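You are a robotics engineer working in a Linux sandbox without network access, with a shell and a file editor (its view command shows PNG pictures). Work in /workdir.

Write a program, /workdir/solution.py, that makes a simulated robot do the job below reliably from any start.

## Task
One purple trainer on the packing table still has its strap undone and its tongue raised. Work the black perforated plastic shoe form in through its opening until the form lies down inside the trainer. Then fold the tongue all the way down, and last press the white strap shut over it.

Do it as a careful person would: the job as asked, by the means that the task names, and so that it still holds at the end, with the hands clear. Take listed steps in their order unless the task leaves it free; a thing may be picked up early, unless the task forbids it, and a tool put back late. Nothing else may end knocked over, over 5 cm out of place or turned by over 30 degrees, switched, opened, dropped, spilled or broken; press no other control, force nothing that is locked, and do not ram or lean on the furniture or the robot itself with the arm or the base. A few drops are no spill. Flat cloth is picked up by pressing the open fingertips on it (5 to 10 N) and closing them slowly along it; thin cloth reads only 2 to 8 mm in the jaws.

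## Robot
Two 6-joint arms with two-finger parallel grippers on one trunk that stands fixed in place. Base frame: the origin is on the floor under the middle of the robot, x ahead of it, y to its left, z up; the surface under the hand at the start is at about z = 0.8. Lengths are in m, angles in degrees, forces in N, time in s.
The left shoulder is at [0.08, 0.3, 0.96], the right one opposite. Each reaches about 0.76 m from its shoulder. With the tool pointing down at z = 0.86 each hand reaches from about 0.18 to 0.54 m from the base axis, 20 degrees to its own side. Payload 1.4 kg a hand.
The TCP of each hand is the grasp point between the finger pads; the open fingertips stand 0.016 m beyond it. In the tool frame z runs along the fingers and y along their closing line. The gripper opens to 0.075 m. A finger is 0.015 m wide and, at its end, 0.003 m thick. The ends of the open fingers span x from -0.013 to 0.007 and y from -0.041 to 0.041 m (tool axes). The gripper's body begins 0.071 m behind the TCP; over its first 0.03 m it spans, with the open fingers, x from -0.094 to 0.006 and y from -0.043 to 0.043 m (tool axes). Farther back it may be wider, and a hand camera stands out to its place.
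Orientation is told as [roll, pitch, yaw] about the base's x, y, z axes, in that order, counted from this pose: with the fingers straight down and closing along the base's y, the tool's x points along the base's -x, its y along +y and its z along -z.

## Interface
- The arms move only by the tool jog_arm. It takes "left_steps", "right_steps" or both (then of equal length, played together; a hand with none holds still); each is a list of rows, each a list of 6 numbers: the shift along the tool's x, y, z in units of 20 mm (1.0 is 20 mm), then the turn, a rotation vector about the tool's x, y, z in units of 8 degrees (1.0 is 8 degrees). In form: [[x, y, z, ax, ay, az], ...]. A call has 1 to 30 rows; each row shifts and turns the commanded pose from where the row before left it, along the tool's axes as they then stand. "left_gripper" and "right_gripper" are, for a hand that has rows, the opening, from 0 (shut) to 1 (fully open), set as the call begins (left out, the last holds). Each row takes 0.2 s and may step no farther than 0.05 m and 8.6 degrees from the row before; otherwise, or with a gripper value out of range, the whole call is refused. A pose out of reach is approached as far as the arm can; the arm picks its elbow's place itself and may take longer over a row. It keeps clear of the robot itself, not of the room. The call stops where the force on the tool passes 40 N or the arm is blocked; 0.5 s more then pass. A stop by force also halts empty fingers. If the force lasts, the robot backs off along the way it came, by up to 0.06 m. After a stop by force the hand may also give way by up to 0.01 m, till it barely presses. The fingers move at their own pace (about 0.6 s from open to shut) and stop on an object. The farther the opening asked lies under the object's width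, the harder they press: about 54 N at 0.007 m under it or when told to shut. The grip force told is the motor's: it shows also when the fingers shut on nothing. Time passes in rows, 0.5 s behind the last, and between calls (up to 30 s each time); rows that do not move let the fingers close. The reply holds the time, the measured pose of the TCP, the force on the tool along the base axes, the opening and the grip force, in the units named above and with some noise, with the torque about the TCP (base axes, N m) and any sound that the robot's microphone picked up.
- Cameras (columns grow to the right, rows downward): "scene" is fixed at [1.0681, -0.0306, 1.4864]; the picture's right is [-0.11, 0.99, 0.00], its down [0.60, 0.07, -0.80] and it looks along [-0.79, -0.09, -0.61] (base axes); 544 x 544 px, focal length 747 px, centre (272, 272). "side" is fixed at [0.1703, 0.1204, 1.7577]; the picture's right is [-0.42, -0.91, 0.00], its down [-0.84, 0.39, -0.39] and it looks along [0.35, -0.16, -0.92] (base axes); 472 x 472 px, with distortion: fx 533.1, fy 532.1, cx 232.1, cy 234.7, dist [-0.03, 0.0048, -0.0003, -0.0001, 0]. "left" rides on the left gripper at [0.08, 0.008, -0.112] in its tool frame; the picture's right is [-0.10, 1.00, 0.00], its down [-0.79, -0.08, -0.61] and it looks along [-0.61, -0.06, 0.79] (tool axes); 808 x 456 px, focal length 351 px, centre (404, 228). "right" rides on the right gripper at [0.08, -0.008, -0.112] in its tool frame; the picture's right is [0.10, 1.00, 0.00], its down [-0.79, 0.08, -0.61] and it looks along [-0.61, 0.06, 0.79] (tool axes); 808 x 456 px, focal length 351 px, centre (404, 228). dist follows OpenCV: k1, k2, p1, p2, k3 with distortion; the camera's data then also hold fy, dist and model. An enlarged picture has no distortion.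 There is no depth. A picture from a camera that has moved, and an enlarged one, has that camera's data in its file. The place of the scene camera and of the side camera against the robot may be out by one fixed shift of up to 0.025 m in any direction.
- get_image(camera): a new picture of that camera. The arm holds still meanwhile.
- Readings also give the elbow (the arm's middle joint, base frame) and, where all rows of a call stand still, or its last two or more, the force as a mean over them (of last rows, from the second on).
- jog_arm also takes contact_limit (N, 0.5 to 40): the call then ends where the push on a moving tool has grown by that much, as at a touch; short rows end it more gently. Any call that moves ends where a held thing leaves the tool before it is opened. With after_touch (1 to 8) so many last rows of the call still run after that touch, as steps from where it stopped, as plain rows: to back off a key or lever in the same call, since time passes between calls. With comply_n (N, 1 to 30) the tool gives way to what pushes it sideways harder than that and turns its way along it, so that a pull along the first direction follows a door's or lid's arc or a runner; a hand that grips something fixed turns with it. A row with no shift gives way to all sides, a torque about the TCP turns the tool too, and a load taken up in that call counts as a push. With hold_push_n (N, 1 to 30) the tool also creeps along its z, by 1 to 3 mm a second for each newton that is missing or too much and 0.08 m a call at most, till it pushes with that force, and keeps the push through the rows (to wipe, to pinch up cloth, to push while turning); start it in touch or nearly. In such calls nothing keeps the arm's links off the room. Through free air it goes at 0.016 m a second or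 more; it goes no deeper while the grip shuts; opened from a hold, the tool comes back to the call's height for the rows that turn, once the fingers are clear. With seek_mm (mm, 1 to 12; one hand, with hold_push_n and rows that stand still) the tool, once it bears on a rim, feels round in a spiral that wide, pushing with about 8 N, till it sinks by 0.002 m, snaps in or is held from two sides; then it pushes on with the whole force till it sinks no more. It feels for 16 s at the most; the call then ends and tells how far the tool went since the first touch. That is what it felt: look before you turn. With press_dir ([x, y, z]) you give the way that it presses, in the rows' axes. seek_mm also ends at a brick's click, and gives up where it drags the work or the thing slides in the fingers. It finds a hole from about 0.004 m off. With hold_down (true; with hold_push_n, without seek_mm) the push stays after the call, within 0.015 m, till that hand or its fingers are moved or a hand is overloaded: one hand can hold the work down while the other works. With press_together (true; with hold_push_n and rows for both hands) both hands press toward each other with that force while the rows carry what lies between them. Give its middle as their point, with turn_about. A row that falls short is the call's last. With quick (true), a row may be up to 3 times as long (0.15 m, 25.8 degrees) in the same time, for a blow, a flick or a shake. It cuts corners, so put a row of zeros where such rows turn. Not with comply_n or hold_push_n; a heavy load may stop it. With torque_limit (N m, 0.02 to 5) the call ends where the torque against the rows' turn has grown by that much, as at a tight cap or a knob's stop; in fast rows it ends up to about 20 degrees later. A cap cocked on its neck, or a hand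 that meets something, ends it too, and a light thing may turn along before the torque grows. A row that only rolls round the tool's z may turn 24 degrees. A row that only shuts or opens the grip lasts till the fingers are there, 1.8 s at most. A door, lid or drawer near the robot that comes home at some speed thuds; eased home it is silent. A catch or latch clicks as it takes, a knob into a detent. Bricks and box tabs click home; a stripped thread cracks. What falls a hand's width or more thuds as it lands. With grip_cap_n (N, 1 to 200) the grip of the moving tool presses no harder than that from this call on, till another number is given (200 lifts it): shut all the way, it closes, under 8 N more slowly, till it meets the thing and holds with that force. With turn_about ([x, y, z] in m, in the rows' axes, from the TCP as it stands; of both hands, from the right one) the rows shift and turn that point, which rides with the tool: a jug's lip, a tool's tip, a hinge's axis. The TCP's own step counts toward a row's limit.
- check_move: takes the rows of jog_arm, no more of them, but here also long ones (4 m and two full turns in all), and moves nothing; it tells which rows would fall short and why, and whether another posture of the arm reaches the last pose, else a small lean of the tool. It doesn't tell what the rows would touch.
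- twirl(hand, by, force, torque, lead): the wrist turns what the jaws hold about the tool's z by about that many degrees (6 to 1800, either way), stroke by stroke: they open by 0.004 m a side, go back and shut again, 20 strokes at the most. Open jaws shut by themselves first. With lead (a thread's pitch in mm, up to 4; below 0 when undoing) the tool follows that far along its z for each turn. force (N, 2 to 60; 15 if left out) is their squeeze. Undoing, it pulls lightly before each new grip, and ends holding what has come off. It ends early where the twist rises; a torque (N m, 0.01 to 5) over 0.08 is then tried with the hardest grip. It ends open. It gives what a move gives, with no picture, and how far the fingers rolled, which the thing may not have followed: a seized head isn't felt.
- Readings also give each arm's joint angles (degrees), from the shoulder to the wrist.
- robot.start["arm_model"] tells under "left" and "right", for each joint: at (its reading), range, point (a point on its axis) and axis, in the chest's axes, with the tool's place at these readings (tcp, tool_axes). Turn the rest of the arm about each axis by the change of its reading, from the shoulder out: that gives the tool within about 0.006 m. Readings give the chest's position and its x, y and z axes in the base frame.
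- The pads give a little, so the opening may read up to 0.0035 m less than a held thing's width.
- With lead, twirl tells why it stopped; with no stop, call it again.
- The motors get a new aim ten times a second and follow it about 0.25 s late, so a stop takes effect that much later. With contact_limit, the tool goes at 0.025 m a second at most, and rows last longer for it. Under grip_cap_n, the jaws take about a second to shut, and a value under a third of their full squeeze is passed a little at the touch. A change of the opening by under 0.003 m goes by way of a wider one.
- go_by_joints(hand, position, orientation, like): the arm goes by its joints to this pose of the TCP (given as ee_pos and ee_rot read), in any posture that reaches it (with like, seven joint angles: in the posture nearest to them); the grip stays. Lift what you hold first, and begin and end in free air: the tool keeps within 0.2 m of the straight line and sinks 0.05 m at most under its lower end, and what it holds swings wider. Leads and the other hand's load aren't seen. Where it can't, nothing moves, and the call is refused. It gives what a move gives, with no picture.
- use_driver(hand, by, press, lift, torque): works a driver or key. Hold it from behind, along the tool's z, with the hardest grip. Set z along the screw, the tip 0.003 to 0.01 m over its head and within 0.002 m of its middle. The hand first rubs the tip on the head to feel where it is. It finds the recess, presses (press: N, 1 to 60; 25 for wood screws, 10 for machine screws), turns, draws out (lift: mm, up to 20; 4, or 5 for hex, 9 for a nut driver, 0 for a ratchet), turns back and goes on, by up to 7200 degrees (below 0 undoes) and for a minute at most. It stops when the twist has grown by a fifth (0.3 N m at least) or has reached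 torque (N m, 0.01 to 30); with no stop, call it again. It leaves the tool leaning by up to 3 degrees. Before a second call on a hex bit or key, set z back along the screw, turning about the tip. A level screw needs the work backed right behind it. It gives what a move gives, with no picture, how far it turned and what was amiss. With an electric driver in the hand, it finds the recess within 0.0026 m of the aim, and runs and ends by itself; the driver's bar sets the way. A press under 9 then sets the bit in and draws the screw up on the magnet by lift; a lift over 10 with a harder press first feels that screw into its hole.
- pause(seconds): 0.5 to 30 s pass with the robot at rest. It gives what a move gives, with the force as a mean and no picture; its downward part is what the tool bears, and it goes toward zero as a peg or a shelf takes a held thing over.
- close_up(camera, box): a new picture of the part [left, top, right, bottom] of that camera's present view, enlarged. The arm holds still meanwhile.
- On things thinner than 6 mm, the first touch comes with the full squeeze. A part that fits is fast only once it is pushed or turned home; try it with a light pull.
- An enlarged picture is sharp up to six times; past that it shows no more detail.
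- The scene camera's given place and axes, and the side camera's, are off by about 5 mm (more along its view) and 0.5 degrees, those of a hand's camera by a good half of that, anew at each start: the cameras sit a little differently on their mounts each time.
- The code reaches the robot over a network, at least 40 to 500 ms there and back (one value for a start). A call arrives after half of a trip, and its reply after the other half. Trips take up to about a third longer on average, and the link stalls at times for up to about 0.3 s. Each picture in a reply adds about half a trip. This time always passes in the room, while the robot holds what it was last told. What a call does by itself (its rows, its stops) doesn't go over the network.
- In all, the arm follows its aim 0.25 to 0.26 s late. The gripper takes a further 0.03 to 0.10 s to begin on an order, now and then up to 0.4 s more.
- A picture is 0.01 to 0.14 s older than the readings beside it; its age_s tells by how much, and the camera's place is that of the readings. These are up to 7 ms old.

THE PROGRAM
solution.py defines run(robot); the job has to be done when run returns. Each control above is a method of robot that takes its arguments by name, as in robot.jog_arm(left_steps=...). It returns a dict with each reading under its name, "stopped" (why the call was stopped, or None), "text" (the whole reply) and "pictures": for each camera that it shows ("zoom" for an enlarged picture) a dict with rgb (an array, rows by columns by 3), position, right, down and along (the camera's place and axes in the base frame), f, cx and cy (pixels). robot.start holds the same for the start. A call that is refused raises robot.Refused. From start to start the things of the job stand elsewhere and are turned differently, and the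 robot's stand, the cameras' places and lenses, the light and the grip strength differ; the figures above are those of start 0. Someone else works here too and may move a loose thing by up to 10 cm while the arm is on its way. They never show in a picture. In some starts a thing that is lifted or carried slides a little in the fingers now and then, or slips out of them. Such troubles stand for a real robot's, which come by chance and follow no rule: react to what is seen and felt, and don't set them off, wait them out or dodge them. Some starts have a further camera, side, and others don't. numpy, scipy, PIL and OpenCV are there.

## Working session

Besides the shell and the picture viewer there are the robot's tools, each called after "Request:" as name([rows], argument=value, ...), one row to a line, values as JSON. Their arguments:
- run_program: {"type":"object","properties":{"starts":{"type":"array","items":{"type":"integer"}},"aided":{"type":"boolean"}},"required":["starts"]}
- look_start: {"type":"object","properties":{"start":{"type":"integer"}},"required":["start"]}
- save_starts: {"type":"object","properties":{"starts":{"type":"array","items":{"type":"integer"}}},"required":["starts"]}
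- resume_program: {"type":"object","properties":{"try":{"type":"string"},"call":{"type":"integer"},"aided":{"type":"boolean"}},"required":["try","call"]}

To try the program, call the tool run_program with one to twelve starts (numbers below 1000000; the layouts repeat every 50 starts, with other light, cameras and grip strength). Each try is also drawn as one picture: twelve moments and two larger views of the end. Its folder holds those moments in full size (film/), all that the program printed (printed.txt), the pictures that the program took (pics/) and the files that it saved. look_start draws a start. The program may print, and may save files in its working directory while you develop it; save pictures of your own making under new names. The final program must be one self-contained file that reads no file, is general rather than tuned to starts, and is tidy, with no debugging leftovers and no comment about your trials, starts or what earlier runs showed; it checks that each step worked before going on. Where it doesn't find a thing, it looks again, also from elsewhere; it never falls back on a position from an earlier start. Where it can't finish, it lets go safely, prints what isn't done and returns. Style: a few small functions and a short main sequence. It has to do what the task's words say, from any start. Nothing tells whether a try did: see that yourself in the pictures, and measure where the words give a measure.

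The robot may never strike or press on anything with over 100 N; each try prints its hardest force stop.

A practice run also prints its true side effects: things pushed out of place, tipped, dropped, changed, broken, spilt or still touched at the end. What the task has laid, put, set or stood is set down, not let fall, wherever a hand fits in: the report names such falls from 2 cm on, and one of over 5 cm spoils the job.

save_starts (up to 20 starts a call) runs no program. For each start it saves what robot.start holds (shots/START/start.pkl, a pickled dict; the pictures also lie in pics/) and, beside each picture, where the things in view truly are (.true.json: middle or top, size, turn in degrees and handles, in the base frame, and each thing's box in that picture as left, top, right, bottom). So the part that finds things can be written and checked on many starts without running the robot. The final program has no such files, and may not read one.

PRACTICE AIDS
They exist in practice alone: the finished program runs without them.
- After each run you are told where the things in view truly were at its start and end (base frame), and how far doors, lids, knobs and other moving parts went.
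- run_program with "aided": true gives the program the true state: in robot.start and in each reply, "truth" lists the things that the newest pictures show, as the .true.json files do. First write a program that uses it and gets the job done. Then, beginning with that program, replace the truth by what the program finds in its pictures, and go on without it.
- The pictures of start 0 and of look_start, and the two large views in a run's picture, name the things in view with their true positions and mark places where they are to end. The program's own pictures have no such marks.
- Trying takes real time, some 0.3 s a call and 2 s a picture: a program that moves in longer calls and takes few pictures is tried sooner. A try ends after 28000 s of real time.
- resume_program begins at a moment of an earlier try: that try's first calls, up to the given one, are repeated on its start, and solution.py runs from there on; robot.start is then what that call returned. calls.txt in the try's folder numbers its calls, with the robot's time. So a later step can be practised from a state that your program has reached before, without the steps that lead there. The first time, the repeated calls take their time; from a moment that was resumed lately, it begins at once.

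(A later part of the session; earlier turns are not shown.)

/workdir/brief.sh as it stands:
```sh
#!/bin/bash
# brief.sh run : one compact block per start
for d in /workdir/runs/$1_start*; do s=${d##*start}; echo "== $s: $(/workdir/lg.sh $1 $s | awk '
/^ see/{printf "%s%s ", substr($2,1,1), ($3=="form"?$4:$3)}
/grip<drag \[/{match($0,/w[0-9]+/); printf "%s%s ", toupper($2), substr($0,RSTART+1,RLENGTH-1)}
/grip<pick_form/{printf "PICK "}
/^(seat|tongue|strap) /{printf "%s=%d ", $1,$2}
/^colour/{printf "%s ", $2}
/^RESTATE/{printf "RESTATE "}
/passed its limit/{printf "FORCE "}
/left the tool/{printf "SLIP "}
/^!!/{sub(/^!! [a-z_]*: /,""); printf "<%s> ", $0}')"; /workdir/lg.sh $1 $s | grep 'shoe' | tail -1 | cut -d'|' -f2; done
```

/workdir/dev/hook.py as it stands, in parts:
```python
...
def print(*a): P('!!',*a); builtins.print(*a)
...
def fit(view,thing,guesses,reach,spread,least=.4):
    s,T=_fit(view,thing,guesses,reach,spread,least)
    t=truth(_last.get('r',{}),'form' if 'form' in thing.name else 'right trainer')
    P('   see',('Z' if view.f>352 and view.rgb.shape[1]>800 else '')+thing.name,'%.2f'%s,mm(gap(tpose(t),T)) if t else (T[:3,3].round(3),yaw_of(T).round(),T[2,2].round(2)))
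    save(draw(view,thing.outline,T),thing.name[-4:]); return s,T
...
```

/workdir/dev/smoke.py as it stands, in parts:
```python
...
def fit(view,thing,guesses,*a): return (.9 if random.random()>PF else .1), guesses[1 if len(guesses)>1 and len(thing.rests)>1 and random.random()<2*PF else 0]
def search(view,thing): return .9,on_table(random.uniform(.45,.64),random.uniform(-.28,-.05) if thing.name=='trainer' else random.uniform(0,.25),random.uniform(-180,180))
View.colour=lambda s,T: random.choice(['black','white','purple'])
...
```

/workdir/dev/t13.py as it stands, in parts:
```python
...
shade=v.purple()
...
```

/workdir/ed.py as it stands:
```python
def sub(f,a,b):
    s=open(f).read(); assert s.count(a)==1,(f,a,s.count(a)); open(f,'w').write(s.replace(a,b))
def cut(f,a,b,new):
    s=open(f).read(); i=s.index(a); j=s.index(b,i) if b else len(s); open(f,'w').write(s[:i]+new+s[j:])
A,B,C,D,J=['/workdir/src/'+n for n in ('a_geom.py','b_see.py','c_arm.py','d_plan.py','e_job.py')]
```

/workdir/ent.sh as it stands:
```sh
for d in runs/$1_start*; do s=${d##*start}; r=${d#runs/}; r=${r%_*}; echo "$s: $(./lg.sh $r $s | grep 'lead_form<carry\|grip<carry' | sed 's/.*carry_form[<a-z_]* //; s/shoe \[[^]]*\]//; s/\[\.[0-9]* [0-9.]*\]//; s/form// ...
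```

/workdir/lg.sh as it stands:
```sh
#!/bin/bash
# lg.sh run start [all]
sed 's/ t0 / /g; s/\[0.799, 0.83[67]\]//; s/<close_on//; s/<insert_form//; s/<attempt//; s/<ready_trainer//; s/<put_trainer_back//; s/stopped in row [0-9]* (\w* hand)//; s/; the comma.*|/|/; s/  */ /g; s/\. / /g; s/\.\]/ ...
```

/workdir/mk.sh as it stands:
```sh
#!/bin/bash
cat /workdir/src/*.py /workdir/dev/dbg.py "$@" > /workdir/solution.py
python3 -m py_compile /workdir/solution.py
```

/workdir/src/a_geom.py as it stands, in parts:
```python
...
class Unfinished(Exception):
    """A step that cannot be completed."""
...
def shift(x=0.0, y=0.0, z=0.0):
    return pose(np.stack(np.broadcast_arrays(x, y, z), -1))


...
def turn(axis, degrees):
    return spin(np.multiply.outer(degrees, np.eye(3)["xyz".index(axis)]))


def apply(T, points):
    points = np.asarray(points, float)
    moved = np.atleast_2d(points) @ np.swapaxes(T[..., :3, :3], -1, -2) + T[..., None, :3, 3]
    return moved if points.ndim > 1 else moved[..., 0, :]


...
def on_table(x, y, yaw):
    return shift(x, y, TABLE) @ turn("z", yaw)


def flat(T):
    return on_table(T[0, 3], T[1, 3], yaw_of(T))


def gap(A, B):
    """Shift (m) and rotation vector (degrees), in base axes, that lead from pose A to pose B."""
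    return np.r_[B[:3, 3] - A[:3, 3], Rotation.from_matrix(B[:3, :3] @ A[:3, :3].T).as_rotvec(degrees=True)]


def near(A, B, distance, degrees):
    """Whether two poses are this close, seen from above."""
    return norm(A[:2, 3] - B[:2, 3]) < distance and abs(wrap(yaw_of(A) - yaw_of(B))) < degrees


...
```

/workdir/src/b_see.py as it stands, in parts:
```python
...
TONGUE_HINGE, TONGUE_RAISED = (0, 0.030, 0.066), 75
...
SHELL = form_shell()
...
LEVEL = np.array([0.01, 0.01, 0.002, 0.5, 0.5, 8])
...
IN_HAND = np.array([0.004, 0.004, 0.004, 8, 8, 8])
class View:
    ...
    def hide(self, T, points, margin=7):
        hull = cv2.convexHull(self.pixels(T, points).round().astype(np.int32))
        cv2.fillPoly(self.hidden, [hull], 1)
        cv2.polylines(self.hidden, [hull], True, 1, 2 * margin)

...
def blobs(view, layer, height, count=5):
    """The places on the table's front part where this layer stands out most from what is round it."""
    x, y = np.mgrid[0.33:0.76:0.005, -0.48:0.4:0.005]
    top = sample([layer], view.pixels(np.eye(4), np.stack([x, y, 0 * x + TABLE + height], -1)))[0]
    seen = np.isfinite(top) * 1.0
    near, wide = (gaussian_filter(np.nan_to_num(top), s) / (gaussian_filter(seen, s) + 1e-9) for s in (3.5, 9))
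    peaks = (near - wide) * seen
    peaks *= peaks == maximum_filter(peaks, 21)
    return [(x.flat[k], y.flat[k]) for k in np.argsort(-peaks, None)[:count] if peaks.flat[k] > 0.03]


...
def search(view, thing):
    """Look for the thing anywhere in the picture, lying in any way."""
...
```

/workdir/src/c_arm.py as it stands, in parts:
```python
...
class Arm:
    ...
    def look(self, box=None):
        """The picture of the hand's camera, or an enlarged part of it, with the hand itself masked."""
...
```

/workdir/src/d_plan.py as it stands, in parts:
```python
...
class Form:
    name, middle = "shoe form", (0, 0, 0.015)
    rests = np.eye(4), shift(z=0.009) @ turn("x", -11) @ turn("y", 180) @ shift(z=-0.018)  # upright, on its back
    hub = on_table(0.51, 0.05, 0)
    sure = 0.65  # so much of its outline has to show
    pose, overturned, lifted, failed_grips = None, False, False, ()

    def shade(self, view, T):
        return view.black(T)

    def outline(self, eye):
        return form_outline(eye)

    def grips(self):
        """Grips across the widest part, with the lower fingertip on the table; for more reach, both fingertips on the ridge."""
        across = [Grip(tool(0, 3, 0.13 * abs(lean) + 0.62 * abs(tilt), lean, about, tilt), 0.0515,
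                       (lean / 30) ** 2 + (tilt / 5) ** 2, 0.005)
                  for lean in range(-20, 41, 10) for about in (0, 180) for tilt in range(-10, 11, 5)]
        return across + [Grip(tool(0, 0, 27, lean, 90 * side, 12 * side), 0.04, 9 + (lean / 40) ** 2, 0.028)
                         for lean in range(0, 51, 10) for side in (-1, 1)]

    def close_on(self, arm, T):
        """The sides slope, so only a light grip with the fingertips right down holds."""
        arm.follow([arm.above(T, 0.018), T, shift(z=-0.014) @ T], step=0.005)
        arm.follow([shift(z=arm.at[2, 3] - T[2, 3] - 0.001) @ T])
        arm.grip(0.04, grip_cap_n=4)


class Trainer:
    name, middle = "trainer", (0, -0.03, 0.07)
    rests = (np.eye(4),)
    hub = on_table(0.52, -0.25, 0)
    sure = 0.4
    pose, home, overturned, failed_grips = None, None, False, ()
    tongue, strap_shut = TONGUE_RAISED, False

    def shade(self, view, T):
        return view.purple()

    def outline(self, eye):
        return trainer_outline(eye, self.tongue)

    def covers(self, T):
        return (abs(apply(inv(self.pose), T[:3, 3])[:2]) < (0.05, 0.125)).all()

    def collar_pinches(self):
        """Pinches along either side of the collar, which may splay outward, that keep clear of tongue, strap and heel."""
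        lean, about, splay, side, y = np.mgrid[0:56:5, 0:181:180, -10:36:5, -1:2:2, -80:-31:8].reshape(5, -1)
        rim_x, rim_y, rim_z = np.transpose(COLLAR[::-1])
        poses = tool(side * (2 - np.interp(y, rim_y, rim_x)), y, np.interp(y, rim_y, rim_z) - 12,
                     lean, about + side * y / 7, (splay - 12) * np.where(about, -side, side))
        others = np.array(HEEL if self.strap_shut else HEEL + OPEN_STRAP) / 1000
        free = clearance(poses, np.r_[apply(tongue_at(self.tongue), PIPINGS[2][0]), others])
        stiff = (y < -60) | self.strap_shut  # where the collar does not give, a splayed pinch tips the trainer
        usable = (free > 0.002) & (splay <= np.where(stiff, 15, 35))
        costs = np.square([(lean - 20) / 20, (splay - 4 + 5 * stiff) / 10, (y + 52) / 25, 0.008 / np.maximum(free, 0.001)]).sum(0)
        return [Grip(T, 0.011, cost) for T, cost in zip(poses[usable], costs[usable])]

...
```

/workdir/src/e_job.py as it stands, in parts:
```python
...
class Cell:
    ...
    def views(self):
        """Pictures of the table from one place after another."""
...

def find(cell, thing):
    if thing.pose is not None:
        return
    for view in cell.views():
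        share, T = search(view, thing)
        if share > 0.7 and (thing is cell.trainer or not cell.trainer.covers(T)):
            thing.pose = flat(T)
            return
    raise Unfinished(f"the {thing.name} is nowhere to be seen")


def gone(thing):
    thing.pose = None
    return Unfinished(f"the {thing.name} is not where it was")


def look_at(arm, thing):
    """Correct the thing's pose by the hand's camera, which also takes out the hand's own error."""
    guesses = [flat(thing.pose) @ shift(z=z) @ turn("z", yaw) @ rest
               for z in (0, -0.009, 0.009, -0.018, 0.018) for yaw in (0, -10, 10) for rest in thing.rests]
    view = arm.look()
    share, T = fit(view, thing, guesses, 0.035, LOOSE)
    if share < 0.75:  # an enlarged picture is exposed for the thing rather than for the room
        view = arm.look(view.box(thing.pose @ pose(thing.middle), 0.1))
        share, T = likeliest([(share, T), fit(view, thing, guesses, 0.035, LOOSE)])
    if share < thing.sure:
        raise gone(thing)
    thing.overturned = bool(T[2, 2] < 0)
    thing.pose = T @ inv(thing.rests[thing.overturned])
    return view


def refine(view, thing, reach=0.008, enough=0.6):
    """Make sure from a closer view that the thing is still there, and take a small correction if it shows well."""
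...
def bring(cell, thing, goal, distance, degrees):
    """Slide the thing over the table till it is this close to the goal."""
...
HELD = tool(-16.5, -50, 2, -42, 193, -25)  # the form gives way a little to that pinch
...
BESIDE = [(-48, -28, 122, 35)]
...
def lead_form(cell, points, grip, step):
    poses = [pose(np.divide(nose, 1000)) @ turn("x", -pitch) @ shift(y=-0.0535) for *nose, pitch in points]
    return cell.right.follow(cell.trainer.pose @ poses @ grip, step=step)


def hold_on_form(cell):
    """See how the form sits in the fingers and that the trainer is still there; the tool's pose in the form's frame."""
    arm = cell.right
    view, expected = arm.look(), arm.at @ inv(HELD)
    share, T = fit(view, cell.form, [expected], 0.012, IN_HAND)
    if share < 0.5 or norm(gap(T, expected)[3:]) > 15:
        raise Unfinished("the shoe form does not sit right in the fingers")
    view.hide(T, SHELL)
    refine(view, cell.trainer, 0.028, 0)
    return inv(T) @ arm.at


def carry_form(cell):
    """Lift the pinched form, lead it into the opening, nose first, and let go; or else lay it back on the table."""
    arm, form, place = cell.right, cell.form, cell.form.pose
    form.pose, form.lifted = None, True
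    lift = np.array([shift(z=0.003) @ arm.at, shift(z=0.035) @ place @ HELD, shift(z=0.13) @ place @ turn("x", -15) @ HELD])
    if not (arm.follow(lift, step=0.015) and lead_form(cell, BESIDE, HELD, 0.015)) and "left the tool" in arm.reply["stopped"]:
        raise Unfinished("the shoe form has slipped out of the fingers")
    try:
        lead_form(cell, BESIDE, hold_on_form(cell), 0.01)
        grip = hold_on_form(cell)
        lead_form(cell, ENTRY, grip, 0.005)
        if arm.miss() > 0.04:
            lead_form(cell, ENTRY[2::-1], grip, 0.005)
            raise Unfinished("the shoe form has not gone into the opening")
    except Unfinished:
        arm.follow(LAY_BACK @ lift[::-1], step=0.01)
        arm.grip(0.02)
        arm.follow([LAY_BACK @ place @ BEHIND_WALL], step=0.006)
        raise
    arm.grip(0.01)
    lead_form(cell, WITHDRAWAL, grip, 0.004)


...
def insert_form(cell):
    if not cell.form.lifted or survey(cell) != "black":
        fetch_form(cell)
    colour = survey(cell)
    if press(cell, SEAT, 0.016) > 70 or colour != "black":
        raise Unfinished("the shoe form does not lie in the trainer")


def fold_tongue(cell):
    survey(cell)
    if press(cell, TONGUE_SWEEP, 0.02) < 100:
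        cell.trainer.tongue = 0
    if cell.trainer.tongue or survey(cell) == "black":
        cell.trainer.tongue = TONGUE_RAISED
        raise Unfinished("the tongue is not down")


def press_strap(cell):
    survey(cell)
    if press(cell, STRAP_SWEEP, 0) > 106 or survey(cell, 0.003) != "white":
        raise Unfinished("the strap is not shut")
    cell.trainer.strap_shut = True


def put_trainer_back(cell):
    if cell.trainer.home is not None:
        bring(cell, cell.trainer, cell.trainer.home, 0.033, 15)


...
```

Request:
run_program(starts=[105,112,106,118,110,114], aided=true)

```text
start 105: the program ran to its end; ended at 336 s after 161 calls; force stops 0; side effects: none; picture: runs/060_start105/film.png
truly, at the start (base frame, m): small shoe form middle [0.6, 0.164, 0.818], turned -109.0 degrees; small purple right trainer middle [0.643, -0.197, 0.852], turned 16.0 degrees; shoe tongue middle [0.635, -0.165, 0.903], turned to 75.0 degrees (shut 0.0, open 75.0); hook-and-loop strap middle [0.585, -0.211, 0.882], turned to 88.0 degrees (shut 0.0, open 88.0); strap end middle [0.566, -0.216, 0.936], turned to 70.4 degrees (shut 0.0, open 70.0); inner side of the collar middle [0.627, -0.237, 0.871], turned to -0.0 degrees (shut 0.0, open 28.0); outer side of the collar middle [0.681, -0.221, 0.871], turned to -0.0 degrees (shut 0.0, open 28.0); check card middle [0.73, 0.19, 0.8], turned -88.0 degrees; outer side of the collar middle [0.765, -0.379, 0.871], turned to -0.0 degrees (shut 0.0, open 28.0); inner side of the collar middle [0.77, -0.435, 0.871], turned to -0.0 degrees (shut 0.0, open 28.0); crepe rubber block middle [0.71, 0.06, 0.81], turned -78.0 degrees; strap end middle [0.802, -0.373, 0.869], turned to -0.0 degrees (shut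 0.0, open 70.0); shoe tongue middle [0.797, -0.405, 0.879], turned to -0.0 degrees (shut 0.0, open 75.0); small purple left trainer middle [0.801, -0.405, 0.852], turned -86.0 degrees; hook-and-loop strap middle [0.805, -0.422, 0.883], turned to -0.0 degrees (shut 0.0, open 88.0); top drawer middle [0.662, 0.58, 0.661], slid to 0.0 (shut 0.0, open 0.415)
truly, at the end (base frame, m): small shoe form middle [0.614, -0.199, 0.839], turned 15.0 degrees; small purple right trainer middle [0.618, -0.214, 0.852], turned 15.0 degrees; shoe tongue middle [0.619, -0.218, 0.879], turned to -0.0 degrees (shut 0.0, open 75.0); hook-and-loop strap middle [0.6, -0.216, 0.883], turned to -0.0 degrees (shut 0.0, open 88.0); inner side of the collar middle [0.6, -0.254, 0.871], turned to -0.0 degrees (shut 0.0, open 28.0)
truly, parts that move: shoe tongue turns from 0 (shut) to 75 (open) degrees: 75 at the start, 75 to 75 on the way, 75 at the end; hook-and-loop strap turns from 0 (shut) to 88 (open) degrees: 88 at the start, 88 to 88 on the way, 88 at the end; strap end turns from 0 (shut) to 70 (open) degrees: 70.4 at the start, 70.4 to 70.4 on the way, 70.4 at the end; inner side of the collar turns from 0 (shut) to 28 (open) degrees: -0 at the start, -0 to -0 on the way, -0 at the end; outer side of the collar turns from 0 (shut) to 28 (open) degrees: -0 at the start, -0 to -0 on the way, -0 at the end; outer side of the collar turns from 0 (shut) to 28 (open) degrees: -0 at the start, -0 to -0 on the way, -0 at the end; inner side of the collar turns from 0 (shut) to 28 (open) degrees: -0 at the start, -0 to -0 on the way, -0 at the end; strap end turns from 0 (shut) to 70 (open) degrees: -0 at the start, -0 to -0 on the way, -0 at the end

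start 112: the program ran to its end; ended at 309 s after 154 calls; force stops 0; side effects: none; picture: runs/060_start112/film.png
truly, at the start (base frame, m): small shoe form middle [0.563, 0.195, 0.818], turned -129.0 degrees; small purple right trainer middle [0.611, -0.186, 0.852], turned 145.0 degrees; shoe tongue middle [0.592, -0.212, 0.903], turned to 75.0 degrees (shut 0.0, open 75.0); hook-and-loop strap middle [0.659, -0.222, 0.882], turned to 88.0 degrees (shut 0.0, open 88.0); outer side of the collar middle [0.606, -0.142, 0.871], turned to -0.0 degrees (shut 0.0, open 28.0); inner side of the collar middle [0.653, -0.173, 0.871], turned to -0.0 degrees (shut 0.0, open 28.0); strap end middle [0.675, -0.234, 0.936], turned to 70.4 degrees (shut 0.0, open 70.0); check card middle [0.78, 0.19, 0.8], turned -88.0 degrees; outer side of the collar middle [0.815, -0.379, 0.871], turned to -0.0 degrees (shut 0.0, open 28.0); inner side of the collar middle [0.82, -0.435, 0.871], turned to -0.0 degrees (shut 0.0, open 28.0); crepe rubber block middle [0.76, 0.06, 0.81], turned -78.0 degrees
truly, at the end (base frame, m): small shoe form middle [0.591, -0.216, 0.84], turned 144.0 degrees; small purple right trainer middle [0.598, -0.206, 0.852], turned 146.0 degrees; shoe tongue middle [0.6, -0.202, 0.879], turned to -0.0 degrees (shut 0.0, open 75.0); hook-and-loop strap middle [0.611, -0.218, 0.883], turned to -0.0 degrees (shut 0.0, open 88.0); strap end middle [0.57, -0.191, 0.869], turned to -0.0 degrees (shut 0.0, open 70.0)
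truly, parts that move: shoe tongue turns from 0 (shut) to 75 (open) degrees: 75 at the start, -0 to 75 on the way, -0 at the end; hook-and-loop strap turns from 0 (shut) to 88 (open) degrees: 88 at the start, -0 to 88 on the way, -0 at the end; outer side of the collar turns from 0 (shut) to 28 (open) degrees: -0 at the start, -0 to -0 on the way, -0 at the end; inner side of the collar turns from 0 (shut) to 28 (open) degrees: -0 at the start, -0 to -0 on the way, -0 at the end; strap end turns from 0 (shut) to 70 (open) degrees: 70.4 at the start, -0 to 70.4 on the way, -0 at the end; outer side of the collar turns from 0 (shut) to 28 (open) degrees: -0 at the start, -0 to -0 on the way, -0 at the end; inner side of the collar turns from 0 (shut) to 28 (open) degrees: -0 at the start, -0 to -0 on the way, -0 at the end; shoe box lid turns from 0 (shut) to 125 (open) degrees: 108 at the start, 108 to 108 on the way, 108 at the end

start 106: the program ran to its end; ended at 286 s after 132 calls; force stops 0; side effects: none; picture: runs/060_start106/film.png
truly, at the start (base frame, m): small shoe form middle [0.583, 0.02, 0.818], turned -81.0 degrees; small purple right trainer middle [0.593, -0.196, 0.852], turned -48.0 degrees; shoe tongue middle [0.618, -0.174, 0.903], turned to 75.0 degrees (shut 0.0, open 75.0); hook-and-loop strap middle [0.555, -0.15, 0.882], turned to 88.0 degrees (shut 0.0, open 88.0); inner side of the collar middle [0.55, -0.198, 0.871], turned to -0.0 degrees (shut 0.0, open 28.0); outer side of the collar middle [0.588, -0.24, 0.871], turned to -0.0 degrees (shut 0.0, open 28.0); strap end middle [0.542, -0.134, 0.936], turned to 70.4 degrees (shut 0.0, open 70.0); check card middle [0.73, 0.14, 0.8], turned -88.0 degrees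; outer side of the collar middle [0.765, -0.429, 0.871], turned to -0.0 degrees (shut 0.0, open 28.0); inner side of the collar middle [0.77, -0.485, 0.871], turned to -0.0 degrees (shut 0.0, open 28.0); top drawer middle [0.662, 0.53, 0.661], slid to 0.0 (shut 0.0, open 0.415); strap end middle [0.802, -0.423, 0.869], turned to -0.0 degrees (shut 0.0, open 70.0); shoe tongue middle [0.797, -0.455, 0.879], turned to -0.0 degrees (shut 0.0, open 75.0); small purple left trainer middle [0.801, -0.455, 0.852], turned -86.0 degrees; crepe rubber block middle [0.71, 0.01, 0.81], turned -78.0 degrees; hook-and-loop strap middle [0.805, -0.472, 0.883], turned to -0.0 degrees (shut 0.0, open 88.0)
truly, at the end (base frame, m): small shoe form middle [0.593, -0.203, 0.84], turned -46.0 degrees; small purple right trainer middle [0.591, -0.204, 0.852], turned -48.0 degrees; shoe tongue middle [0.588, -0.208, 0.879], turned to -0.0 degrees (shut 0.0, open 75.0); hook-and-loop strap middle [0.581, -0.19, 0.883], turned to -0.0 degrees (shut 0.0, open 88.0); inner side of the collar middle [0.547, -0.207, 0.871], turned to -0.0 degrees (shut 0.0, open 28.0); outer side of the collar middle [0.585, -0.248, 0.871], turned to -0.0 degrees (shut 0.0, open 28.0)
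truly, parts that move: shoe tongue turns from 0 (shut) to 75 (open) degrees: 75 at the start, 75 to 75 on the way, 75 at the end; hook-and-loop strap turns from 0 (shut) to 88 (open) degrees: 88 at the start, 88 to 88 on the way, 88 at the end; inner side of the collar turns from 0 (shut) to 28 (open) degrees: -0 at the start, -0 to -0 on the way, -0 at the end; outer side of the collar turns from 0 (shut) to 28 (open) degrees: -0 at the start, -0 to -0 on the way, -0 at the end; strap end turns from 0 (shut) to 70 (open) degrees: 70.4 at the start, 70.4 to 70.4 on the way, 70.4 at the end; outer side of the collar turns from 0 (shut) to 28 (open) degrees: -0 at the start, -0 to -0 on the way, -0 at the end; inner side of the collar turns from 0 (shut) to 28 (open) degrees: -0 at the start, -0 to -0 on the way, -0 at the end; top drawer slides from 0 (shut) to 415 (open) mm: 0 at the start, 0 to 0 on the way, 0 at the end
insert_form: the shoe form is not where it was

start 118: the program ran to its end; ended at 286 s after 135 calls; force stops 0; side effects: none; picture: runs/060_start118/film.png
truly, at the start (base frame, m): small shoe form middle [0.505, 0.146, 0.818], turned 133.0 degrees; small purple right trainer middle [0.539, -0.231, 0.852], turned 69.0 degrees; shoe tongue middle [0.508, -0.219, 0.903], turned to 75.0 degrees (shut 0.0, open 75.0); hook-and-loop strap middle [0.515, -0.286, 0.882], turned to 88.0 degrees (shut 0.0, open 88.0); strap end middle [0.507, -0.305, 0.936], turned to 70.4 degrees (shut 0.0, open 70.0); inner side of the collar middle [0.56, -0.269, 0.871], turned to -0.0 degrees (shut 0.0, open 28.0); outer side of the collar middle [0.58, -0.216, 0.871], turned to -0.0 degrees (shut 0.0, open 28.0); check card middle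 [0.68, 0.14, 0.8], turned -88.0 degrees; outer side of the collar middle [0.715, -0.429, 0.871], turned to -0.0 degrees (shut 0.0, open 28.0); inner side of the collar middle [0.72, -0.485, 0.871], turned to -0.0 degrees (shut 0.0, open 28.0); strap end middle [0.752, -0.423, 0.869], turned to -0.0 degrees (shut 0.0, open 70.0); shoe tongue middle [0.747, -0.455, 0.879], turned to -0.0 degrees (shut 0.0, open 75.0); small purple left trainer middle [0.751, -0.455, 0.852], turned -86.0 degrees; top drawer middle [0.612, 0.53, 0.661], slid to 0.0 (shut 0.0, open 0.415); hook-and-loop strap middle [0.755, -0.472, 0.883], turned to -0.0 degrees (shut 0.0, open 88.0); crepe rubber block middle [0.66, 0.01, 0.81], turned -78.0 degrees
truly, at the end (base frame, m): small shoe form middle [0.532, -0.235, 0.84], turned 71.0 degrees; small purple right trainer middle [0.539, -0.24, 0.852], turned 69.0 degrees; shoe tongue middle [0.543, -0.241, 0.879], turned to -0.0 degrees (shut 0.0, open 75.0); hook-and-loop strap middle [0.53, -0.255, 0.883], turned to -0.0 degrees (shut 0.0, open 88.0); inner side of the collar middle [0.561, -0.278, 0.871], turned to -0.0 degrees (shut 0.0, open 28.0); strap end middle [0.548, -0.209, 0.869], turned to -0.0 degrees (shut 0.0, open 70.0); outer side of the collar middle [0.581, -0.225, 0.871], turned to -0.0 degrees (shut 0.0, open 28.0)
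truly, parts that move: shoe tongue turns from 0 (shut) to 75 (open) degrees: 75 at the start, 75 to 75 on the way, 75 at the end; hook-and-loop strap turns from 0 (shut) to 88 (open) degrees: 88 at the start, 88 to 88 on the way, 88 at the end; strap end turns from 0 (shut) to 70 (open) degrees: 70.4 at the start, 70.4 to 70.4 on the way, 70.4 at the end; inner side of the collar turns from 0 (shut) to 28 (open) degrees: -0 at the start, -0 to -0 on the way, -0 at the end; outer side of the collar turns from 0 (shut) to 28 (open) degrees: -0 at the start, -0 to -0 on the way, -0 at the end; outer side of the collar turns from 0 (shut) to 28 (open) degrees: -0 at the start, -0 to -0 on the way, -0 at the end; inner side of the collar turns from 0 (shut) to 28 (open) degrees: -0 at the start, -0 to -0 on the way, -0 at the end; strap end turns from 0 (shut) to 70 (open) degrees: -0 at the start, -0 to -0 on the way, -0 at the end

start 110: the program ran to its end; ended at 351 s after 152 calls; force stops 0; side effects: none; picture: runs/060_start110/film.png
truly, at the start (base frame, m): small shoe form middle [0.514, 0.036, 0.818], turned 97.0 degrees; small purple right trainer middle [0.543, -0.149, 0.852], turned -11.0 degrees; shoe tongue middle [0.551, -0.117, 0.903], turned to 75.0 degrees (shut 0.0, open 75.0); hook-and-loop strap middle [0.485, -0.135, 0.882], turned to 88.0 degrees (shut 0.0, open 88.0); inner side of the collar middle [0.51, -0.177, 0.871], turned to -0.0 degrees (shut 0.0, open 28.0); strap end middle [0.466, -0.13, 0.936], turned to 70.4 degrees (shut 0.0, open 70.0); outer side of the collar middle [0.565, -0.187, 0.871], turned to -0.0 degrees (shut 0.0, open 28.0); check card middle [0.73, 0.19, 0.8], turned -88.0 degrees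; outer side of the collar middle [0.765, -0.379, 0.871], turned to -0.0 degrees (shut 0.0, open 28.0); inner side of the collar middle [0.77, -0.435, 0.871], turned to -0.0 degrees (shut 0.0, open 28.0); crepe rubber block middle [0.71, 0.06, 0.81], turned -78.0 degrees; strap end middle [0.802, -0.373, 0.869], turned to -0.0 degrees (shut 0.0, open 70.0); shoe tongue middle [0.797, -0.405, 0.879], turned to -0.0 degrees (shut 0.0, open 75.0); small purple left trainer middle [0.801, -0.405, 0.852], turned -86.0 degrees; top drawer middle [0.662, 0.58, 0.661], slid to 0.0 (shut 0.0, open 0.415)
truly, at the end (base frame, m): small shoe form middle [0.542, -0.151, 0.84], turned -11.0 degrees; small purple right trainer middle [0.537, -0.159, 0.852], turned -9.0 degrees; shoe tongue middle [0.537, -0.163, 0.879], turned to -0.0 degrees (shut 0.0, open 75.0); hook-and-loop strap middle [0.52, -0.154, 0.883], turned to -0.0 degrees (shut 0.0, open 88.0); inner side of the collar middle [0.504, -0.188, 0.871], turned to -0.0 degrees (shut 0.0, open 28.0); outer side of the collar middle [0.56, -0.197, 0.871], turned to -0.0 degrees (shut 0.0, open 28.0)
truly, parts that move: shoe tongue turns from 0 (shut) to 75 (open) degrees: 75 at the start, 75 to 75 on the way, 75 at the end; hook-and-loop strap turns from 0 (shut) to 88 (open) degrees: 88 at the start, -0 to 88 on the way, -0 at the end; inner side of the collar turns from 0 (shut) to 28 (open) degrees: -0 at the start, -0 to -0 on the way, -0 at the end; strap end turns from 0 (shut) to 70 (open) degrees: 70.4 at the start, 70.4 to 70.4 on the way, 70.4 at the end; outer side of the collar turns from 0 (shut) to 28 (open) degrees: -0 at the start, -0 to -0 on the way, -0 at the end; outer side of the collar turns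 from 0 (shut) to 28 (open) degrees: -0 at the start, -0 to -0 on the way, -0 at the end; inner side of the collar turns from 0 (shut) to 28 (open) degrees: -0 at the start, -0 to -0 on the way, -0 at the end; strap end turns from 0 (shut) to 70 (open) degrees: -0 at the start, -0 to -0 on the way, -0 at the end

start 114: the program ran to its end; ended at 359 s after 174 calls; force stops 1, the hardest at 40 N; side effects: none; picture: runs/060_start114/film.png
truly, at the start (base frame, m): small shoe form middle [0.605, 0.258, 0.818], turned -6.0 degrees; small purple right trainer middle [0.516, -0.039, 0.852], turned 118.0 degrees; shoe tongue middle [0.487, -0.054, 0.903], turned to 75.0 degrees (shut 0.0, open 75.0); hook-and-loop strap middle [0.542, -0.093, 0.882], turned to 88.0 degrees (shut 0.0, open 88.0); strap end middle [0.552, -0.111, 0.936], turned to 70.4 degrees (shut 0.0, open 70.0); inner side of the collar middle [0.559, -0.047, 0.871], turned to -0.0 degrees (shut 0.0, open 28.0); outer side of the collar middle [0.532, 0.002, 0.871], turned to -0.0 degrees (shut 0.0, open 28.0); check card middle [0.73, 0.24, 0.8], turned -88.0 degrees; outer side of the collar middle [0.765, -0.329, 0.871], turned to -0.0 degrees (shut 0.0, open 28.0); crepe rubber block middle [0.71, 0.11, 0.81], turned -78.0 degrees; inner side of the collar middle [0.77, -0.385, 0.871], turned to -0.0 degrees (shut 0.0, open 28.0); shoe tongue middle [0.797, -0.355, 0.879], turned to -0.0 degrees (shut 0.0, open 75.0); strap end middle [0.802, -0.323, 0.869], turned to -0.0 degrees (shut 0.0, open 70.0); small purple left trainer middle [0.801, -0.355, 0.852], turned -86.0 degrees; hook-and-loop strap middle [0.805, -0.372, 0.883], turned to -0.0 degrees (shut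 0.0, open 88.0)
truly, at the end (base frame, m): small shoe form middle [0.508, -0.05, 0.84], turned 121.0 degrees; small purple right trainer middle [0.515, -0.048, 0.852], turned 119.0 degrees; shoe tongue middle [0.518, -0.045, 0.879], turned to -0.0 degrees (shut 0.0, open 75.0); hook-and-loop strap middle [0.521, -0.064, 0.883], turned to -0.0 degrees (shut 0.0, open 88.0)
truly, parts that move: shoe tongue turns from 0 (shut) to 75 (open) degrees: 75 at the start, 75 to 75 on the way, 75 at the end; hook-and-loop strap turns from 0 (shut) to 88 (open) degrees: 88 at the start, 88 to 88 on the way, 88 at the end; strap end turns from 0 (shut) to 70 (open) degrees: 70.4 at the start, 70.4 to 70.4 on the way, 70.4 at the end; inner side of the collar turns from 0 (shut) to 28 (open) degrees: -0 at the start, -0 to -0 on the way, -0 at the end; outer side of the collar turns from 0 (shut) to 28 (open) degrees: -0 at the start, -0 to -0 on the way, -0 at the end; outer side of the collar turns from 0 (shut) to 28 (open) degrees: -0 at the start, -0 to -0 on the way, -0 at the end; inner side of the collar turns from 0 (shut) to 28 (open) degrees: -0 at the start, -0 to -0 on the way, -0 at the end; shoe tongue turns from 0 (shut) to 75 (open) degrees: -0 at the start, -0 to -0 on the way, -0 at the end
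insert_form: the shoe form is not where it was
```

```bash
cd /workdir && cat > tilt.sh <<'EOF'
for d in runs/$1_start*; do s=${d##*start}; r=${d#runs/}; r=${r%_*}; ./lg.sh $r $s | grep ' drag<bring' | grep -v 'w5[0-9]\|w4[0-9]\|w75' | sed 's/.*bring \[[^]]*\]//; s/F[-0-9]*//; s/form \[[^]]*\] y[-0-9]*\( t[0-9]*\)\?\( \[[^]]*\]\)\?//; s/shoe \[[^]]*\] [-0-9]*//; s/tg -0 st [-0.]*/SHUT/; s/: the held[^|]*|/LEFT/' | tr -s ' |' ' ' | tr '\n' ';' | sed "s/^/$s:/"; echo; done | paste - - -
EOF
./brief.sh 060; bash ent.sh 060; bash tilt.sh 060
```

```text
== 105: t.93 t.75 t.66 R13 t.88 t.80 R7 f1.00 f.97 f.91 L52 f.85 f.88 L53 t.94 purple f1.00 f.87 f.88 t.81 f.88 t.78 t.75 black seat=59 t.93 black tongue=88 t.81 purple t.78 purple strap=100 t.79 white t.83 t.76 R70 t.92 t.83 R12 
 shoe [.618 -.214] 15 form [0 16 39] y0 t2 [.819 .86] tg -0 st -0.0
== 106: t.95 t.73 Z.81 t.71 R9 f1.00 f.98 f.05 <the form is not where it was> f1.00 f.98 f.91 L53 t.86 purple f.98 f.88 f.92 t.77 f.90 t.81 t.73 Z.91 black seat=50 t.84 black tongue=81 t.77 purple t.78 purple strap=84 t.77 white t.70 Z.68 t.60 R9 
 shoe [.591 -.204] -48 form [1 2 40] y2 t3 [.819 .86] tg -0 st -0.0
== 110: t.95 t.78 t.51 R7 f1.00 f1.00 f.78 R52 f.93 f.80 L52 t.90 purple f.97 f.96 f.53 t.44 f.90 t.73 t.93 black seat=65 t.92 black tongue=94 t.77 purple t.76 purple strap=95 t.77 white t.83 t.69 R68 t.73 Z.71 t.52 R7 
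 shoe [.537 -.159] -9 form [4 9 40] y-2 t2 [.819 .86] tg -0 st -0.0
== 112: t.99 t.74 Z.89 t.68 R7 f1.00 f1.00 f.63 L51 SLIP f1.00 f.98 L44 SLIP f1.00 f.76 L52 t.68 Z.88 purple f1.00 f.94 f1.00 t.77 f.92 t.78 t.51 Z.91 black SLIP seat=43 t.58 Z.87 black tongue=72 t.60 Z.79 purple t.45 Z.78 purple strap=80 t.58 Z.76 white t.47 Z.72 t.54 R69 
 shoe [.598 -.206] 146 form [0 12 40] y-2 t2 [.819 .86] tg -0 st -0.0
== 114: t.94 t.80 t.85 R7 f.93 f.91 f.91 L50 SLIP f1.00 f1.00 L52 FORCE f.94 f.08 <the form is not where it was> f1.00 f1.00 f.95 R52 f1.00 f.89 L53 t.89 purple f1.00 f.92 f.82 t.65 f.86 t.71 t.91 black SLIP seat=55 t.91 black tongue=85 t.81 purple t.79 purple strap=93 t.79 white t.82 t.68 R69 
 shoe [.515 -.048] 119 form [2 7 40] y2 t2 [.819 .86] tg -0 st -0.0
== 118: t.94 t.94 t.73 R7 f1.00 f.96 f.97 L51 f1.00 f.75 L53 t.92 purple f.97 f.92 f.84 t.79 f.80 t.73 t.91 black seat=54 t.86 black tongue=83 t.81 purple t.81 purple strap=85 t.78 white t.82 t.77 R70 
 shoe [.539 -.24] 69 form [2 8 40] y2 t2 [.819 .86] tg -0 st -0.0
105: t33  tg 74.3 || [1.2 4.7 2.8] w0 F3 |  -174  [4 11 59] y-5 t27  tg 74.3 || [0.2 1.4 1.3] w10 F2 |  -174  [4 18 55] y-2 t21  tg 74.3 || [-0.3 -0.7 0.3] w10 F-4 |  -174  [0 13 39] y-1 t2  tg 74.3 || 
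106: t31  || [3.3 4.1 5.1] w0 F5 |  -179  [0 9 60] y-5 t25  || [4.8 4.9 8.1] w10 F1 |  -178  [2 13 57] y-4 t24  ci 0.6 || [-0.3 -0.3 -0.6] w10 F-2 |  -178  [3 2 40] y0 t3  || 
110: t34  || [2.9 7 5.4] w0 F4 |  170  [2 13 57] y-6 t23  || [6.8 6 7.4] w10 F4 |  171  [3 15 57] y-5 t23  ci 4.4 || [0.5 -0.6 -0.3] w10 F-4 |  171  [2 7 40] y-1 t2  || 
112: t34  || [2.3 8 1.2] w1 F1 |  170  [2 12 59] y-6 t27  || [2.1 7.3 1 ] w9 F1 |  170  [3 16 56] y-5 t23  || [-1.1 2.2 0.5] w9 F-3 |  170  [0 11 40] y-1 t2  || 
114: t32  || [1.8 7.8 4 ] w0 F3 |  -177  [-3 8 58] y-3 t25  || [2.8 8.7 6.5] w10 F1 |  -179  [-2 13 55] y0 t21  ci 0.6 || [-1.5 3.3 -3.4] w10 F-3 |  -179  [0 6 40] y3 t2  || 
118: t28  || [1.6 -0.5 6.2] w1 F4 |  -175  [2 13 58] y-3 t25  || [3.6 -0.9 8.2] w10 F2 |  -175  [2 14 56] y-3 t23  ci 1.0 || [-1.8 -0.7 0.3] w10 F-2 |  -175  [2 8 40] y2 t2  || 
105: w13 t1 ; w7 g 74.3 co 7.6; w74 g 74.3; w70 SHUT; w8 t14 SHUT;	106: w9 t2 ; w9 t3 SHUT1 ci 0.6;	110: w7 ; w68 t8 tg 0.2 st -0.0; w7 t7 SHUT2 co 0.9;
112: w7 t1 co 9.1; w68 SHUT ci 0.5;	114: w7 t1 co 6.5; w39 LEFT ; w69 t1 SHUT;	118: w7 t1 co 9.4; w70 SHUT;
```

```bash
cd /workdir && ./lg.sh 060 114 | sed -n '9,36p'; ./lg.sh 060 112 | sed -n '10,34p'; ./lg.sh 060 110 | grep -B2 -A4 "form .53"; ./lg.sh 060 105 | tail -7
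```

```text
 see form .93 [-11.1 -5 -0.2 -0 0 0.9]
plan left w .0515 cost 4 to [0.5 .253] -5.0
 see form .91 [2 -5 -9.3 -1.3 -0.2 -0.2]
 see form .91 [3.9 -1.5 -7.9 -1.3 -0.2 0 ]
72s l grip<drag [0.2 0.8 0.3] w50 F2 | shoe [.514 -.33] -177 form [-126 -582 18] y172 t1 
75s l drag<bring [0 0 0] w39 F0 : the held thing left the tool| shoe [.514 -.33] -177 form [-45 -584 18] y171 
77s l grip<drag<bring [-0.1 -0.1 0 ] w75 F1 | 
plan left w .0515 cost 1.1 to [.51 .05] -39.0
 see form 1.00 [-4.9 -1.1 -9 -0.3 1.2 0 ]
 see form 1.00 [-3.6 2.1 -8.3 -0.3 1.2 0.4]
98s l grip<drag [-1.6 -0.8 0.1] w52 F2 | shoe [.514 -.33] -177 form [-40 -584 18] y173 
101s l drag<bring [0 0 0] w50 F0 : the force on the tool passed its limit | shoe [.514 -.33] -177 form [-18 -414 19] y172 t2 [0.8 .838]
104s l grip<drag<bring [-0.1 -0.4 -0.2] w75 F0 | shoe [.514 -.33] -177 form [-17 -414 18] y171 
plan left w .0515 cost 1.1 to [.51 .05] -39.0
109s l travel<hover [0.8 -0.6 0.9] w75 F2 | shoe [.514 -.33] -177 form [-14 -411 18] y171 [0.8 .836]
 see form .94 [-4.5 5.4 -8.4 -0.3 1.6 0.1]
110s l drag<bring [-1.1 0.2 -0.6] w75 F2 | shoe [.514 -.33] -177 form [42 -364 18] y169 
 see form .08 [48.2 60.5 -8.4 -0.3 1.6 2.1]
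!! insert_form: the form is not where it was
 see form 1.00 [-11.9 -5.1 -0.3 -0 0 -0.7]
plan right w .0515 cost 1 to [.51 .05] -98.0
 see form 1.00 [-0.3 6.7 0.2 -0 0.1 0.8]
 see form .95 [0.4 3.9 1 -0 0.1 0.7]
142s r grip<drag [-4.8 2.3 2.2] w52 F1 | shoe [.514 -.33] -177 form [49 -365 18] y170 [0.8 .837]
147s r drag<bring [-4.9 6.5 5.6] w52 F-0 | shoe [.514 -.33] -177 form [-12 -388 18] y80 t1 
150s r grip<drag<bring [-3.9 6.4 7.9] w75 F-0 | shoe [.514 -.33] -177 form [-12 -388 18] y80 
plan left w .0515 cost 1 to [.505 -.08 ] -143.0
 see form 1.00 [-5.6 1.2 -7.6 -0 -0.2 -1.1]
 see form 1.00 [-0.6 -11.1 -0.4 0 0 -0.4]
plan left w .0515 cost 1 to [.505 -.08 ] -143.0
 see form 1.00 [-13.8 3.8 -7.4 0.1 0.1 1.7]
 see form .63 [-7.2 5.4 -10.1 0.2 0.1 0.7]
73s l grip<drag [1.3 -0.6 2.8] w51 F-0 | shoe [.508 -.316] 170 form [32 -511 18] y63 t1 [.799 .838]
76s l drag<bring [0 0 0] w43 F-1 : the held thing left the tool| shoe [.508 -.316] 170 form [3 -348 18] y49 
79s l grip<drag<bring [0.5 1.4 -0.2] w75 F-0 | 
plan left w .0515 cost 1 to [.505 -.08 ] -143.0
 see form 1.00 [-8.5 7.6 -11.2 0.4 0.4 2.4]
 see form .98 [-5.4 8 -11.7 0.5 0.4 1.7]
100s l grip<drag [3.9 -0.9 10.7] w44 F2 | shoe [.508 -.316] 170 form [-6 -339 18] y53 
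101s l drag<bring [0 0 0] w43 F-0 : the held thing left the tool| shoe [.508 -.316] 170 form [4 -324 18] y54 
104s l grip<drag<bring [-1.4 0.7 -2 ] w75 F-0 | 
plan left w .0515 cost 1 to [.505 -.08 ] -143.0
 see form 1.00 [-8 10.4 -11.7 0.4 0.5 3 ]
 see form .76 [-3.6 10.2 -12.3 0.4 0.6 2.2]
123s l grip<drag [-0.2 1 1.3] w52 F1 | shoe [.508 -.316] 170 form [4 -324 18] y54 [0.8 .837]
126s l drag<bring [2.2 2 5.8] w52 F1 | shoe [.508 -.316] 170 form [37 -223 18] y45 [0.8 .837]
128s l grip<drag<bring [6.2 4.7 6.7] w75 F2 | shoe [.508 -.316] 170 form [37 -223 18] y45 
152s r grip<survey<survey [-0.2 4.2 -4.4] w74 F2 | 
 see trainer .68 [3.2 -8.1 12.2 0 -1.3 -1 ]
 see Ztrainer .88 [3.4 -9.2 13.2 -0.3 -1.5 -1.1]
rgb purple [115 108 154] .19
colour purple
 see form 1.00 [-7.7 5.4 14.5 -0.3 0 -0.9]
183s r carry_form<fetch_form [0.8 0.6 -1.3] w0 F-3 | shoe [.501 -.314] 169 form [34 -233 138] y35 t18 [.904 .972]
186s r lead_form<carry_form [-0.7 0.6 -1.6] w0 F-4 | shoe [.501 -.314] 169 form [-26 -80 149] y-9 t34 [.902 .996]
 see form .53 [5.3 -4.4 134.6 35.7 -2.1 6.9]
 see trainer .44 [5.2 -6.6 -10.4 -0.3 3.5 4.3]
188s r lead_form<carry_form [0.7 0.8 0.6] w0 F4 | shoe [.501 -.314] 169 form [-51 -76 155] y-5 t34 [.907 1.002]
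 see form .90 [12.8 2.8 133.9 38.5 -10.8 10.6]
 see trainer .73 [3.9 -8.8 -9.4 -0.2 3.5 4.3]
304s r grip<drag<bring [-11.6 -6.7 2 ] w75 F-2 | shoe [.544 -.242] 17 form [-0 14 39] y-1 t2 [.819 .86] tg -0 st -0.0
plan right w .011 cost 5.8 to [.629 -.207] 16.0
 see trainer .92 [-1 1.9 -3.1 0.4 0.7 -0.2]
 see trainer .83 [0.4 2 -3.4 0.3 0.7 0.1]
319s r grip<drag [-5.5 -4.2 -2.4] w12 F2 | shoe [.543 -.245 .856] 14 t6 form [1 13 44] y-1 t6 [.822 .866] tg -0 st 0.2 ci 0.8
321s r drag<bring [-8.9 -2.9 1.5] w8 F0 | shoe [.609 -.215 .86] 21 t14 form [3 15 48] y-1 t15 [.822 .874] tg -0 st -0.0
324s r grip<drag<bring [-9.4 -4.5 1.8] w41 F1 | shoe [.618 -.214] 15 form [0 16 39] y0 t2 [.819 .86] tg -0 st -0.0
```

```bash
cd /workdir && grep -c "trainer is not where\|trainer has moved\|trainer is not at" runs/*/printed.txt | grep -v ":0"; python3 - <<'EOF'
import glob,re,numpy as np
for f in sorted(glob.glob('/workdir/runs/*/log.txt')):
    last=None
    for l in open(f):
        m=re.search(r'shoe \[([-0-9.]+), ([-0-9.]+)',l)
        if m:
            p=np.array([float(m[1]),float(m[2])])
            if last is not None and np.linalg.norm(p-last)>.04 and not re.search(r' w(\d|1\d|6\d|7[01]) ',l) and re.match(r'\d+s [lr] ',l): print(f[14:-8],last,l[:110].strip())
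            last=p
EOF
```

```text
runs/037_start2/printed.txt:4
runs/037_start4/printed.txt:4
runs/037_start5/printed.txt:1
runs/043_start53/printed.txt:1
runs/043_start60/printed.txt:1
runs/051_start60/printed.txt:1
runs/059_start104/printed.txt:1
```

```bash
cd /workdir && ./lg.sh 043 53 | grep -B5 -A4 "trainer is not\|trainer has" | cut -c1-150; echo; ./lg.sh 051 60 | grep -B3 -A3 "trainer is not\|trainer has" | cut -c1-150; for s in 2 4 5; do grep -h "trainer is not\|trainer has" runs/037_start$s/printed.txt | sort | uniq -c; done
```

```text
220s r grip<press<press [1.9 2.1 0.3] w20 F-0 | 
229s r trace<press [-2 -11 90] w20 F14 | shoe [.516 -.332] -179 form [1 -2 40] y2 t3 [.819 .861] tg -0.0
tongue 89
236s r grip<survey<survey [3.8 0.8 2.5] w75 F-0 | 
 see trainer .47 [-6.7 4.5 -10.3 0.5 0.7 0 ]
!! press_strap: the trainer is not where it was
 see trainer .66 [-6.4 -14 -0 -0 0 -1.7]
 see trainer .87 [-2.8 -19.1 -0.4 0 -0 -2.1]
258s r grip<survey<survey [0.7 0.8 -1.4] w75 F-2 | 
 see trainer .77 [-6.8 6.1 -8.2 -0.1 0.6 0.3]

 see trainer .15 [-1.2 5.5 -6.5 -0.1 3.6 1.3]
207s r carry_form<fetch_form [0.6 -1 1.2] w1 F1 | shoe [.506 -.323] 173 form [39 -272 23] y43 t5 [.801 .845]
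210s r grip<carry_form<fetch_form [1 -0.9 0.8] w20 F-0 | shoe [.506 -.323] 173 form [37 -270 18] y48 
!! insert_form: the trainer is not where it was
 see trainer .96 [5.9 -3.4 -0.2 0.1 -0.1 -0.7]
237s r grip<survey<survey [1.1 1.4 -2.3] w75 F-2 | 
 see trainer .93 [-8.1 3.8 -5.2 -0.6 3.6 4.3]
      4 insert_form: the trainer is not where it was
      4 put_trainer_back: the trainer is not where it was
      1 put_trainer_back: the trainer is not where it was
```

```bash
cd /workdir && cat > e_.py <<'EOF'
from ed import *
cut(B,'def search(',None,'''def search(view, thing, possible):
    """Look for the thing at any possible place in the picture, lying in any way."""
    spots = filter(possible, blobs(view, thing.shade(view, on_table(0.55, 0, 0))[0], thing.middle[2]))
    guesses = [spot @ turn("z", yaw) @ shift(y=-thing.middle[1]) @ rest
               for spot in spots for yaw in range(0, 360, 12) for rest in thing.rests]
    return fit(view, thing, guesses, 0.03, LEVEL, 0.95) if guesses else (0, None)


''')
sub(B,'return [(x.flat[k], y.flat[k]) for k','return [on_table(x.flat[k], y.flat[k], 0) for k')
sub(B,'''    near, wide = (gaussian''','''    narrow, wide = (gaussian''')
sub(B,'(near - wide)','(narrow - wide)')
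sub(D,'pose, overturned, lifted, failed_grips = None, False, False, ()','pose, lost, overturned, failed_grips = None, True, False, ()\n    lifted = False')
sub(D,'''    pose, home, overturned, failed_grips = None, None, False, ()
    tongue, strap_shut = TONGUE_RAISED, False''','''    pose, lost, overturned, failed_grips = None, True, False, ()
    home, tongue, strap_shut = None, TONGUE_RAISED, False''')
cut(D,'    def covers(self','    def collar_pinches','''    def may_be_at(self, T):
        """Once seen, it is looked for only nearby, lest it be mixed up with the other one of the pair."""
        return self.pose is None or near(self.pose, T, 0.16, 360)

    def leaves_free(self, T):
        return (abs(apply(inv(self.pose), T[:3, 3])[:2]) > (0.05, 0.125)).any()

''')
cut(J,'def find(','def look_at','''def find(cell, thing):
    if not thing.lost:
        return
    possible = cell.trainer.may_be_at if thing is cell.trainer else cell.trainer.leaves_free
    for view in cell.views():
        share, T = search(view, thing, possible)
        if share > 0.7 and possible(T):
            thing.pose, thing.lost = flat(T), False
            return
    raise Unfinished(f"the {thing.name} is nowhere to be seen")


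def gone(thing):
    thing.lost = True
    return Unfinished(f"the {thing.name} is not where it was")


''')
sub(J,'''step=0.005)
    form.pose = None''','''step=0.005)
    form.lost = True''')
sub(J,'form.pose, form.lifted = None, True','form.lost = form.lifted = True')
cut(J,'def hold_on_form','def carry_form','''def sight_opening(cell):
    """Correct the trainer's pose, looking past the form in the fingers."""
    view = cell.right.look()
    view.hide(cell.right.at @ inv(HELD), SHELL, 12)
    refine(view, cell.trainer, 0.035, 0)


def hold_on_form(cell):
    """See how the form sits in the fingers: the tool's pose in the form's frame."""
    arm = cell.right
    view, expected = arm.look(), arm.at @ inv(HELD)
    share, T = fit(view, cell.form, [expected], 0.012, IN_HAND)
    if share < 0.5 or norm(gap(T, expected)[3:]) > 15:
        raise Unfinished("the shoe form does not sit right in the fingers")
    return inv(T) @ arm.at


''')
sub(J,'''        lead_form(cell, BESIDE, hold_on_form(cell), 0.01)
        grip = hold_on_form(cell)
''','''        sight_opening(cell)
        lead_form(cell, BESIDE, HELD, 0.01)
        sight_opening(cell)
        grip = hold_on_form(cell)
''')
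sub(J,'''    if cell.trainer.home is not None:
        bring(cell, cell.trainer, cell.trainer.home, 0.033, 15)
''','''    trainer = cell.trainer
    if trainer.home is not None:
        bring(cell, trainer, trainer.home, 0.033, 15)
        trainer.lost = True  # so that it is checked from afar
        bring(cell, trainer, trainer.home, 0.042, 20)
''')
sub(J,'0.016) > 70 or','0.016) > 76 or')
sub(J,'0.02) < 100:','0.02) < 107:')
sub(J,'STRAP_SWEEP, 0) > 106','STRAP_SWEEP, 0) > 112')
sub('dev/smoke.py','def search(view,thing): return .9,on_table','def search(view,thing,possible): return .9,thing.pose if thing.name=="trainer" and thing.pose is not None else on_table')
EOF
python3 e_.py; python3 dev/smoke.py 3 && ./mk.sh dev/hook.py; ./lg.sh 060 110 | grep -A1 "see form .90 \[12"; cat dev/t13.py | head -30
```

```text
{'the shoe form does not lie in the trainer': 2, 'the strap is not shut': 7, 'the fingers have missed the trainer': 2, 'the shoe form has not gone into the opening': 1, 'the arm was stopped on its way': 7, 'the shoe form is not where it was': 2, 'the shoe form had to be turned over': 1}
 see form .90 [12.8 2.8 133.9 38.5 -10.8 10.6]
 see trainer .73 [3.9 -8.8 -9.4 -0.2 3.5 4.3]
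exec(open('dev/common.py').read())
def load(f):
    p=json.load(open(f+'.json')); p['rgb']=cv2.imread(f+'.png')[...,::-1]; return p
S=pickle.load(open('shots/0/start.pkl','rb'))
f=sorted(glob.glob('runs/053_start63/pics/*right.png'))[-1][:-4]
v=View(load(f)); thing=Trainer(); T0=on_table(.519,-.318,-178)
shade=v.purple()
for z in (0,-.009,.009,-.018,.018):
    for yaw in (0,-10,10):
        s1,T=slide(v,shade,thing.outline,T0@shift(z=z)@turn('z',yaw),.035); s2,T=slide(v,shade,thing.outline,T,.008)
        s,T2=snap(v,shade,thing.outline,T,LOOSE,.4); s3,T3=snap(v,shade,thing.outline,T2,LOOSE,.4); print(z,yaw,'%.2f %.2f %.2f'%(s1,s2,s),mm(gap(T0,T2)),'%.2f'%s3,mm(gap(T0,T3)))
```

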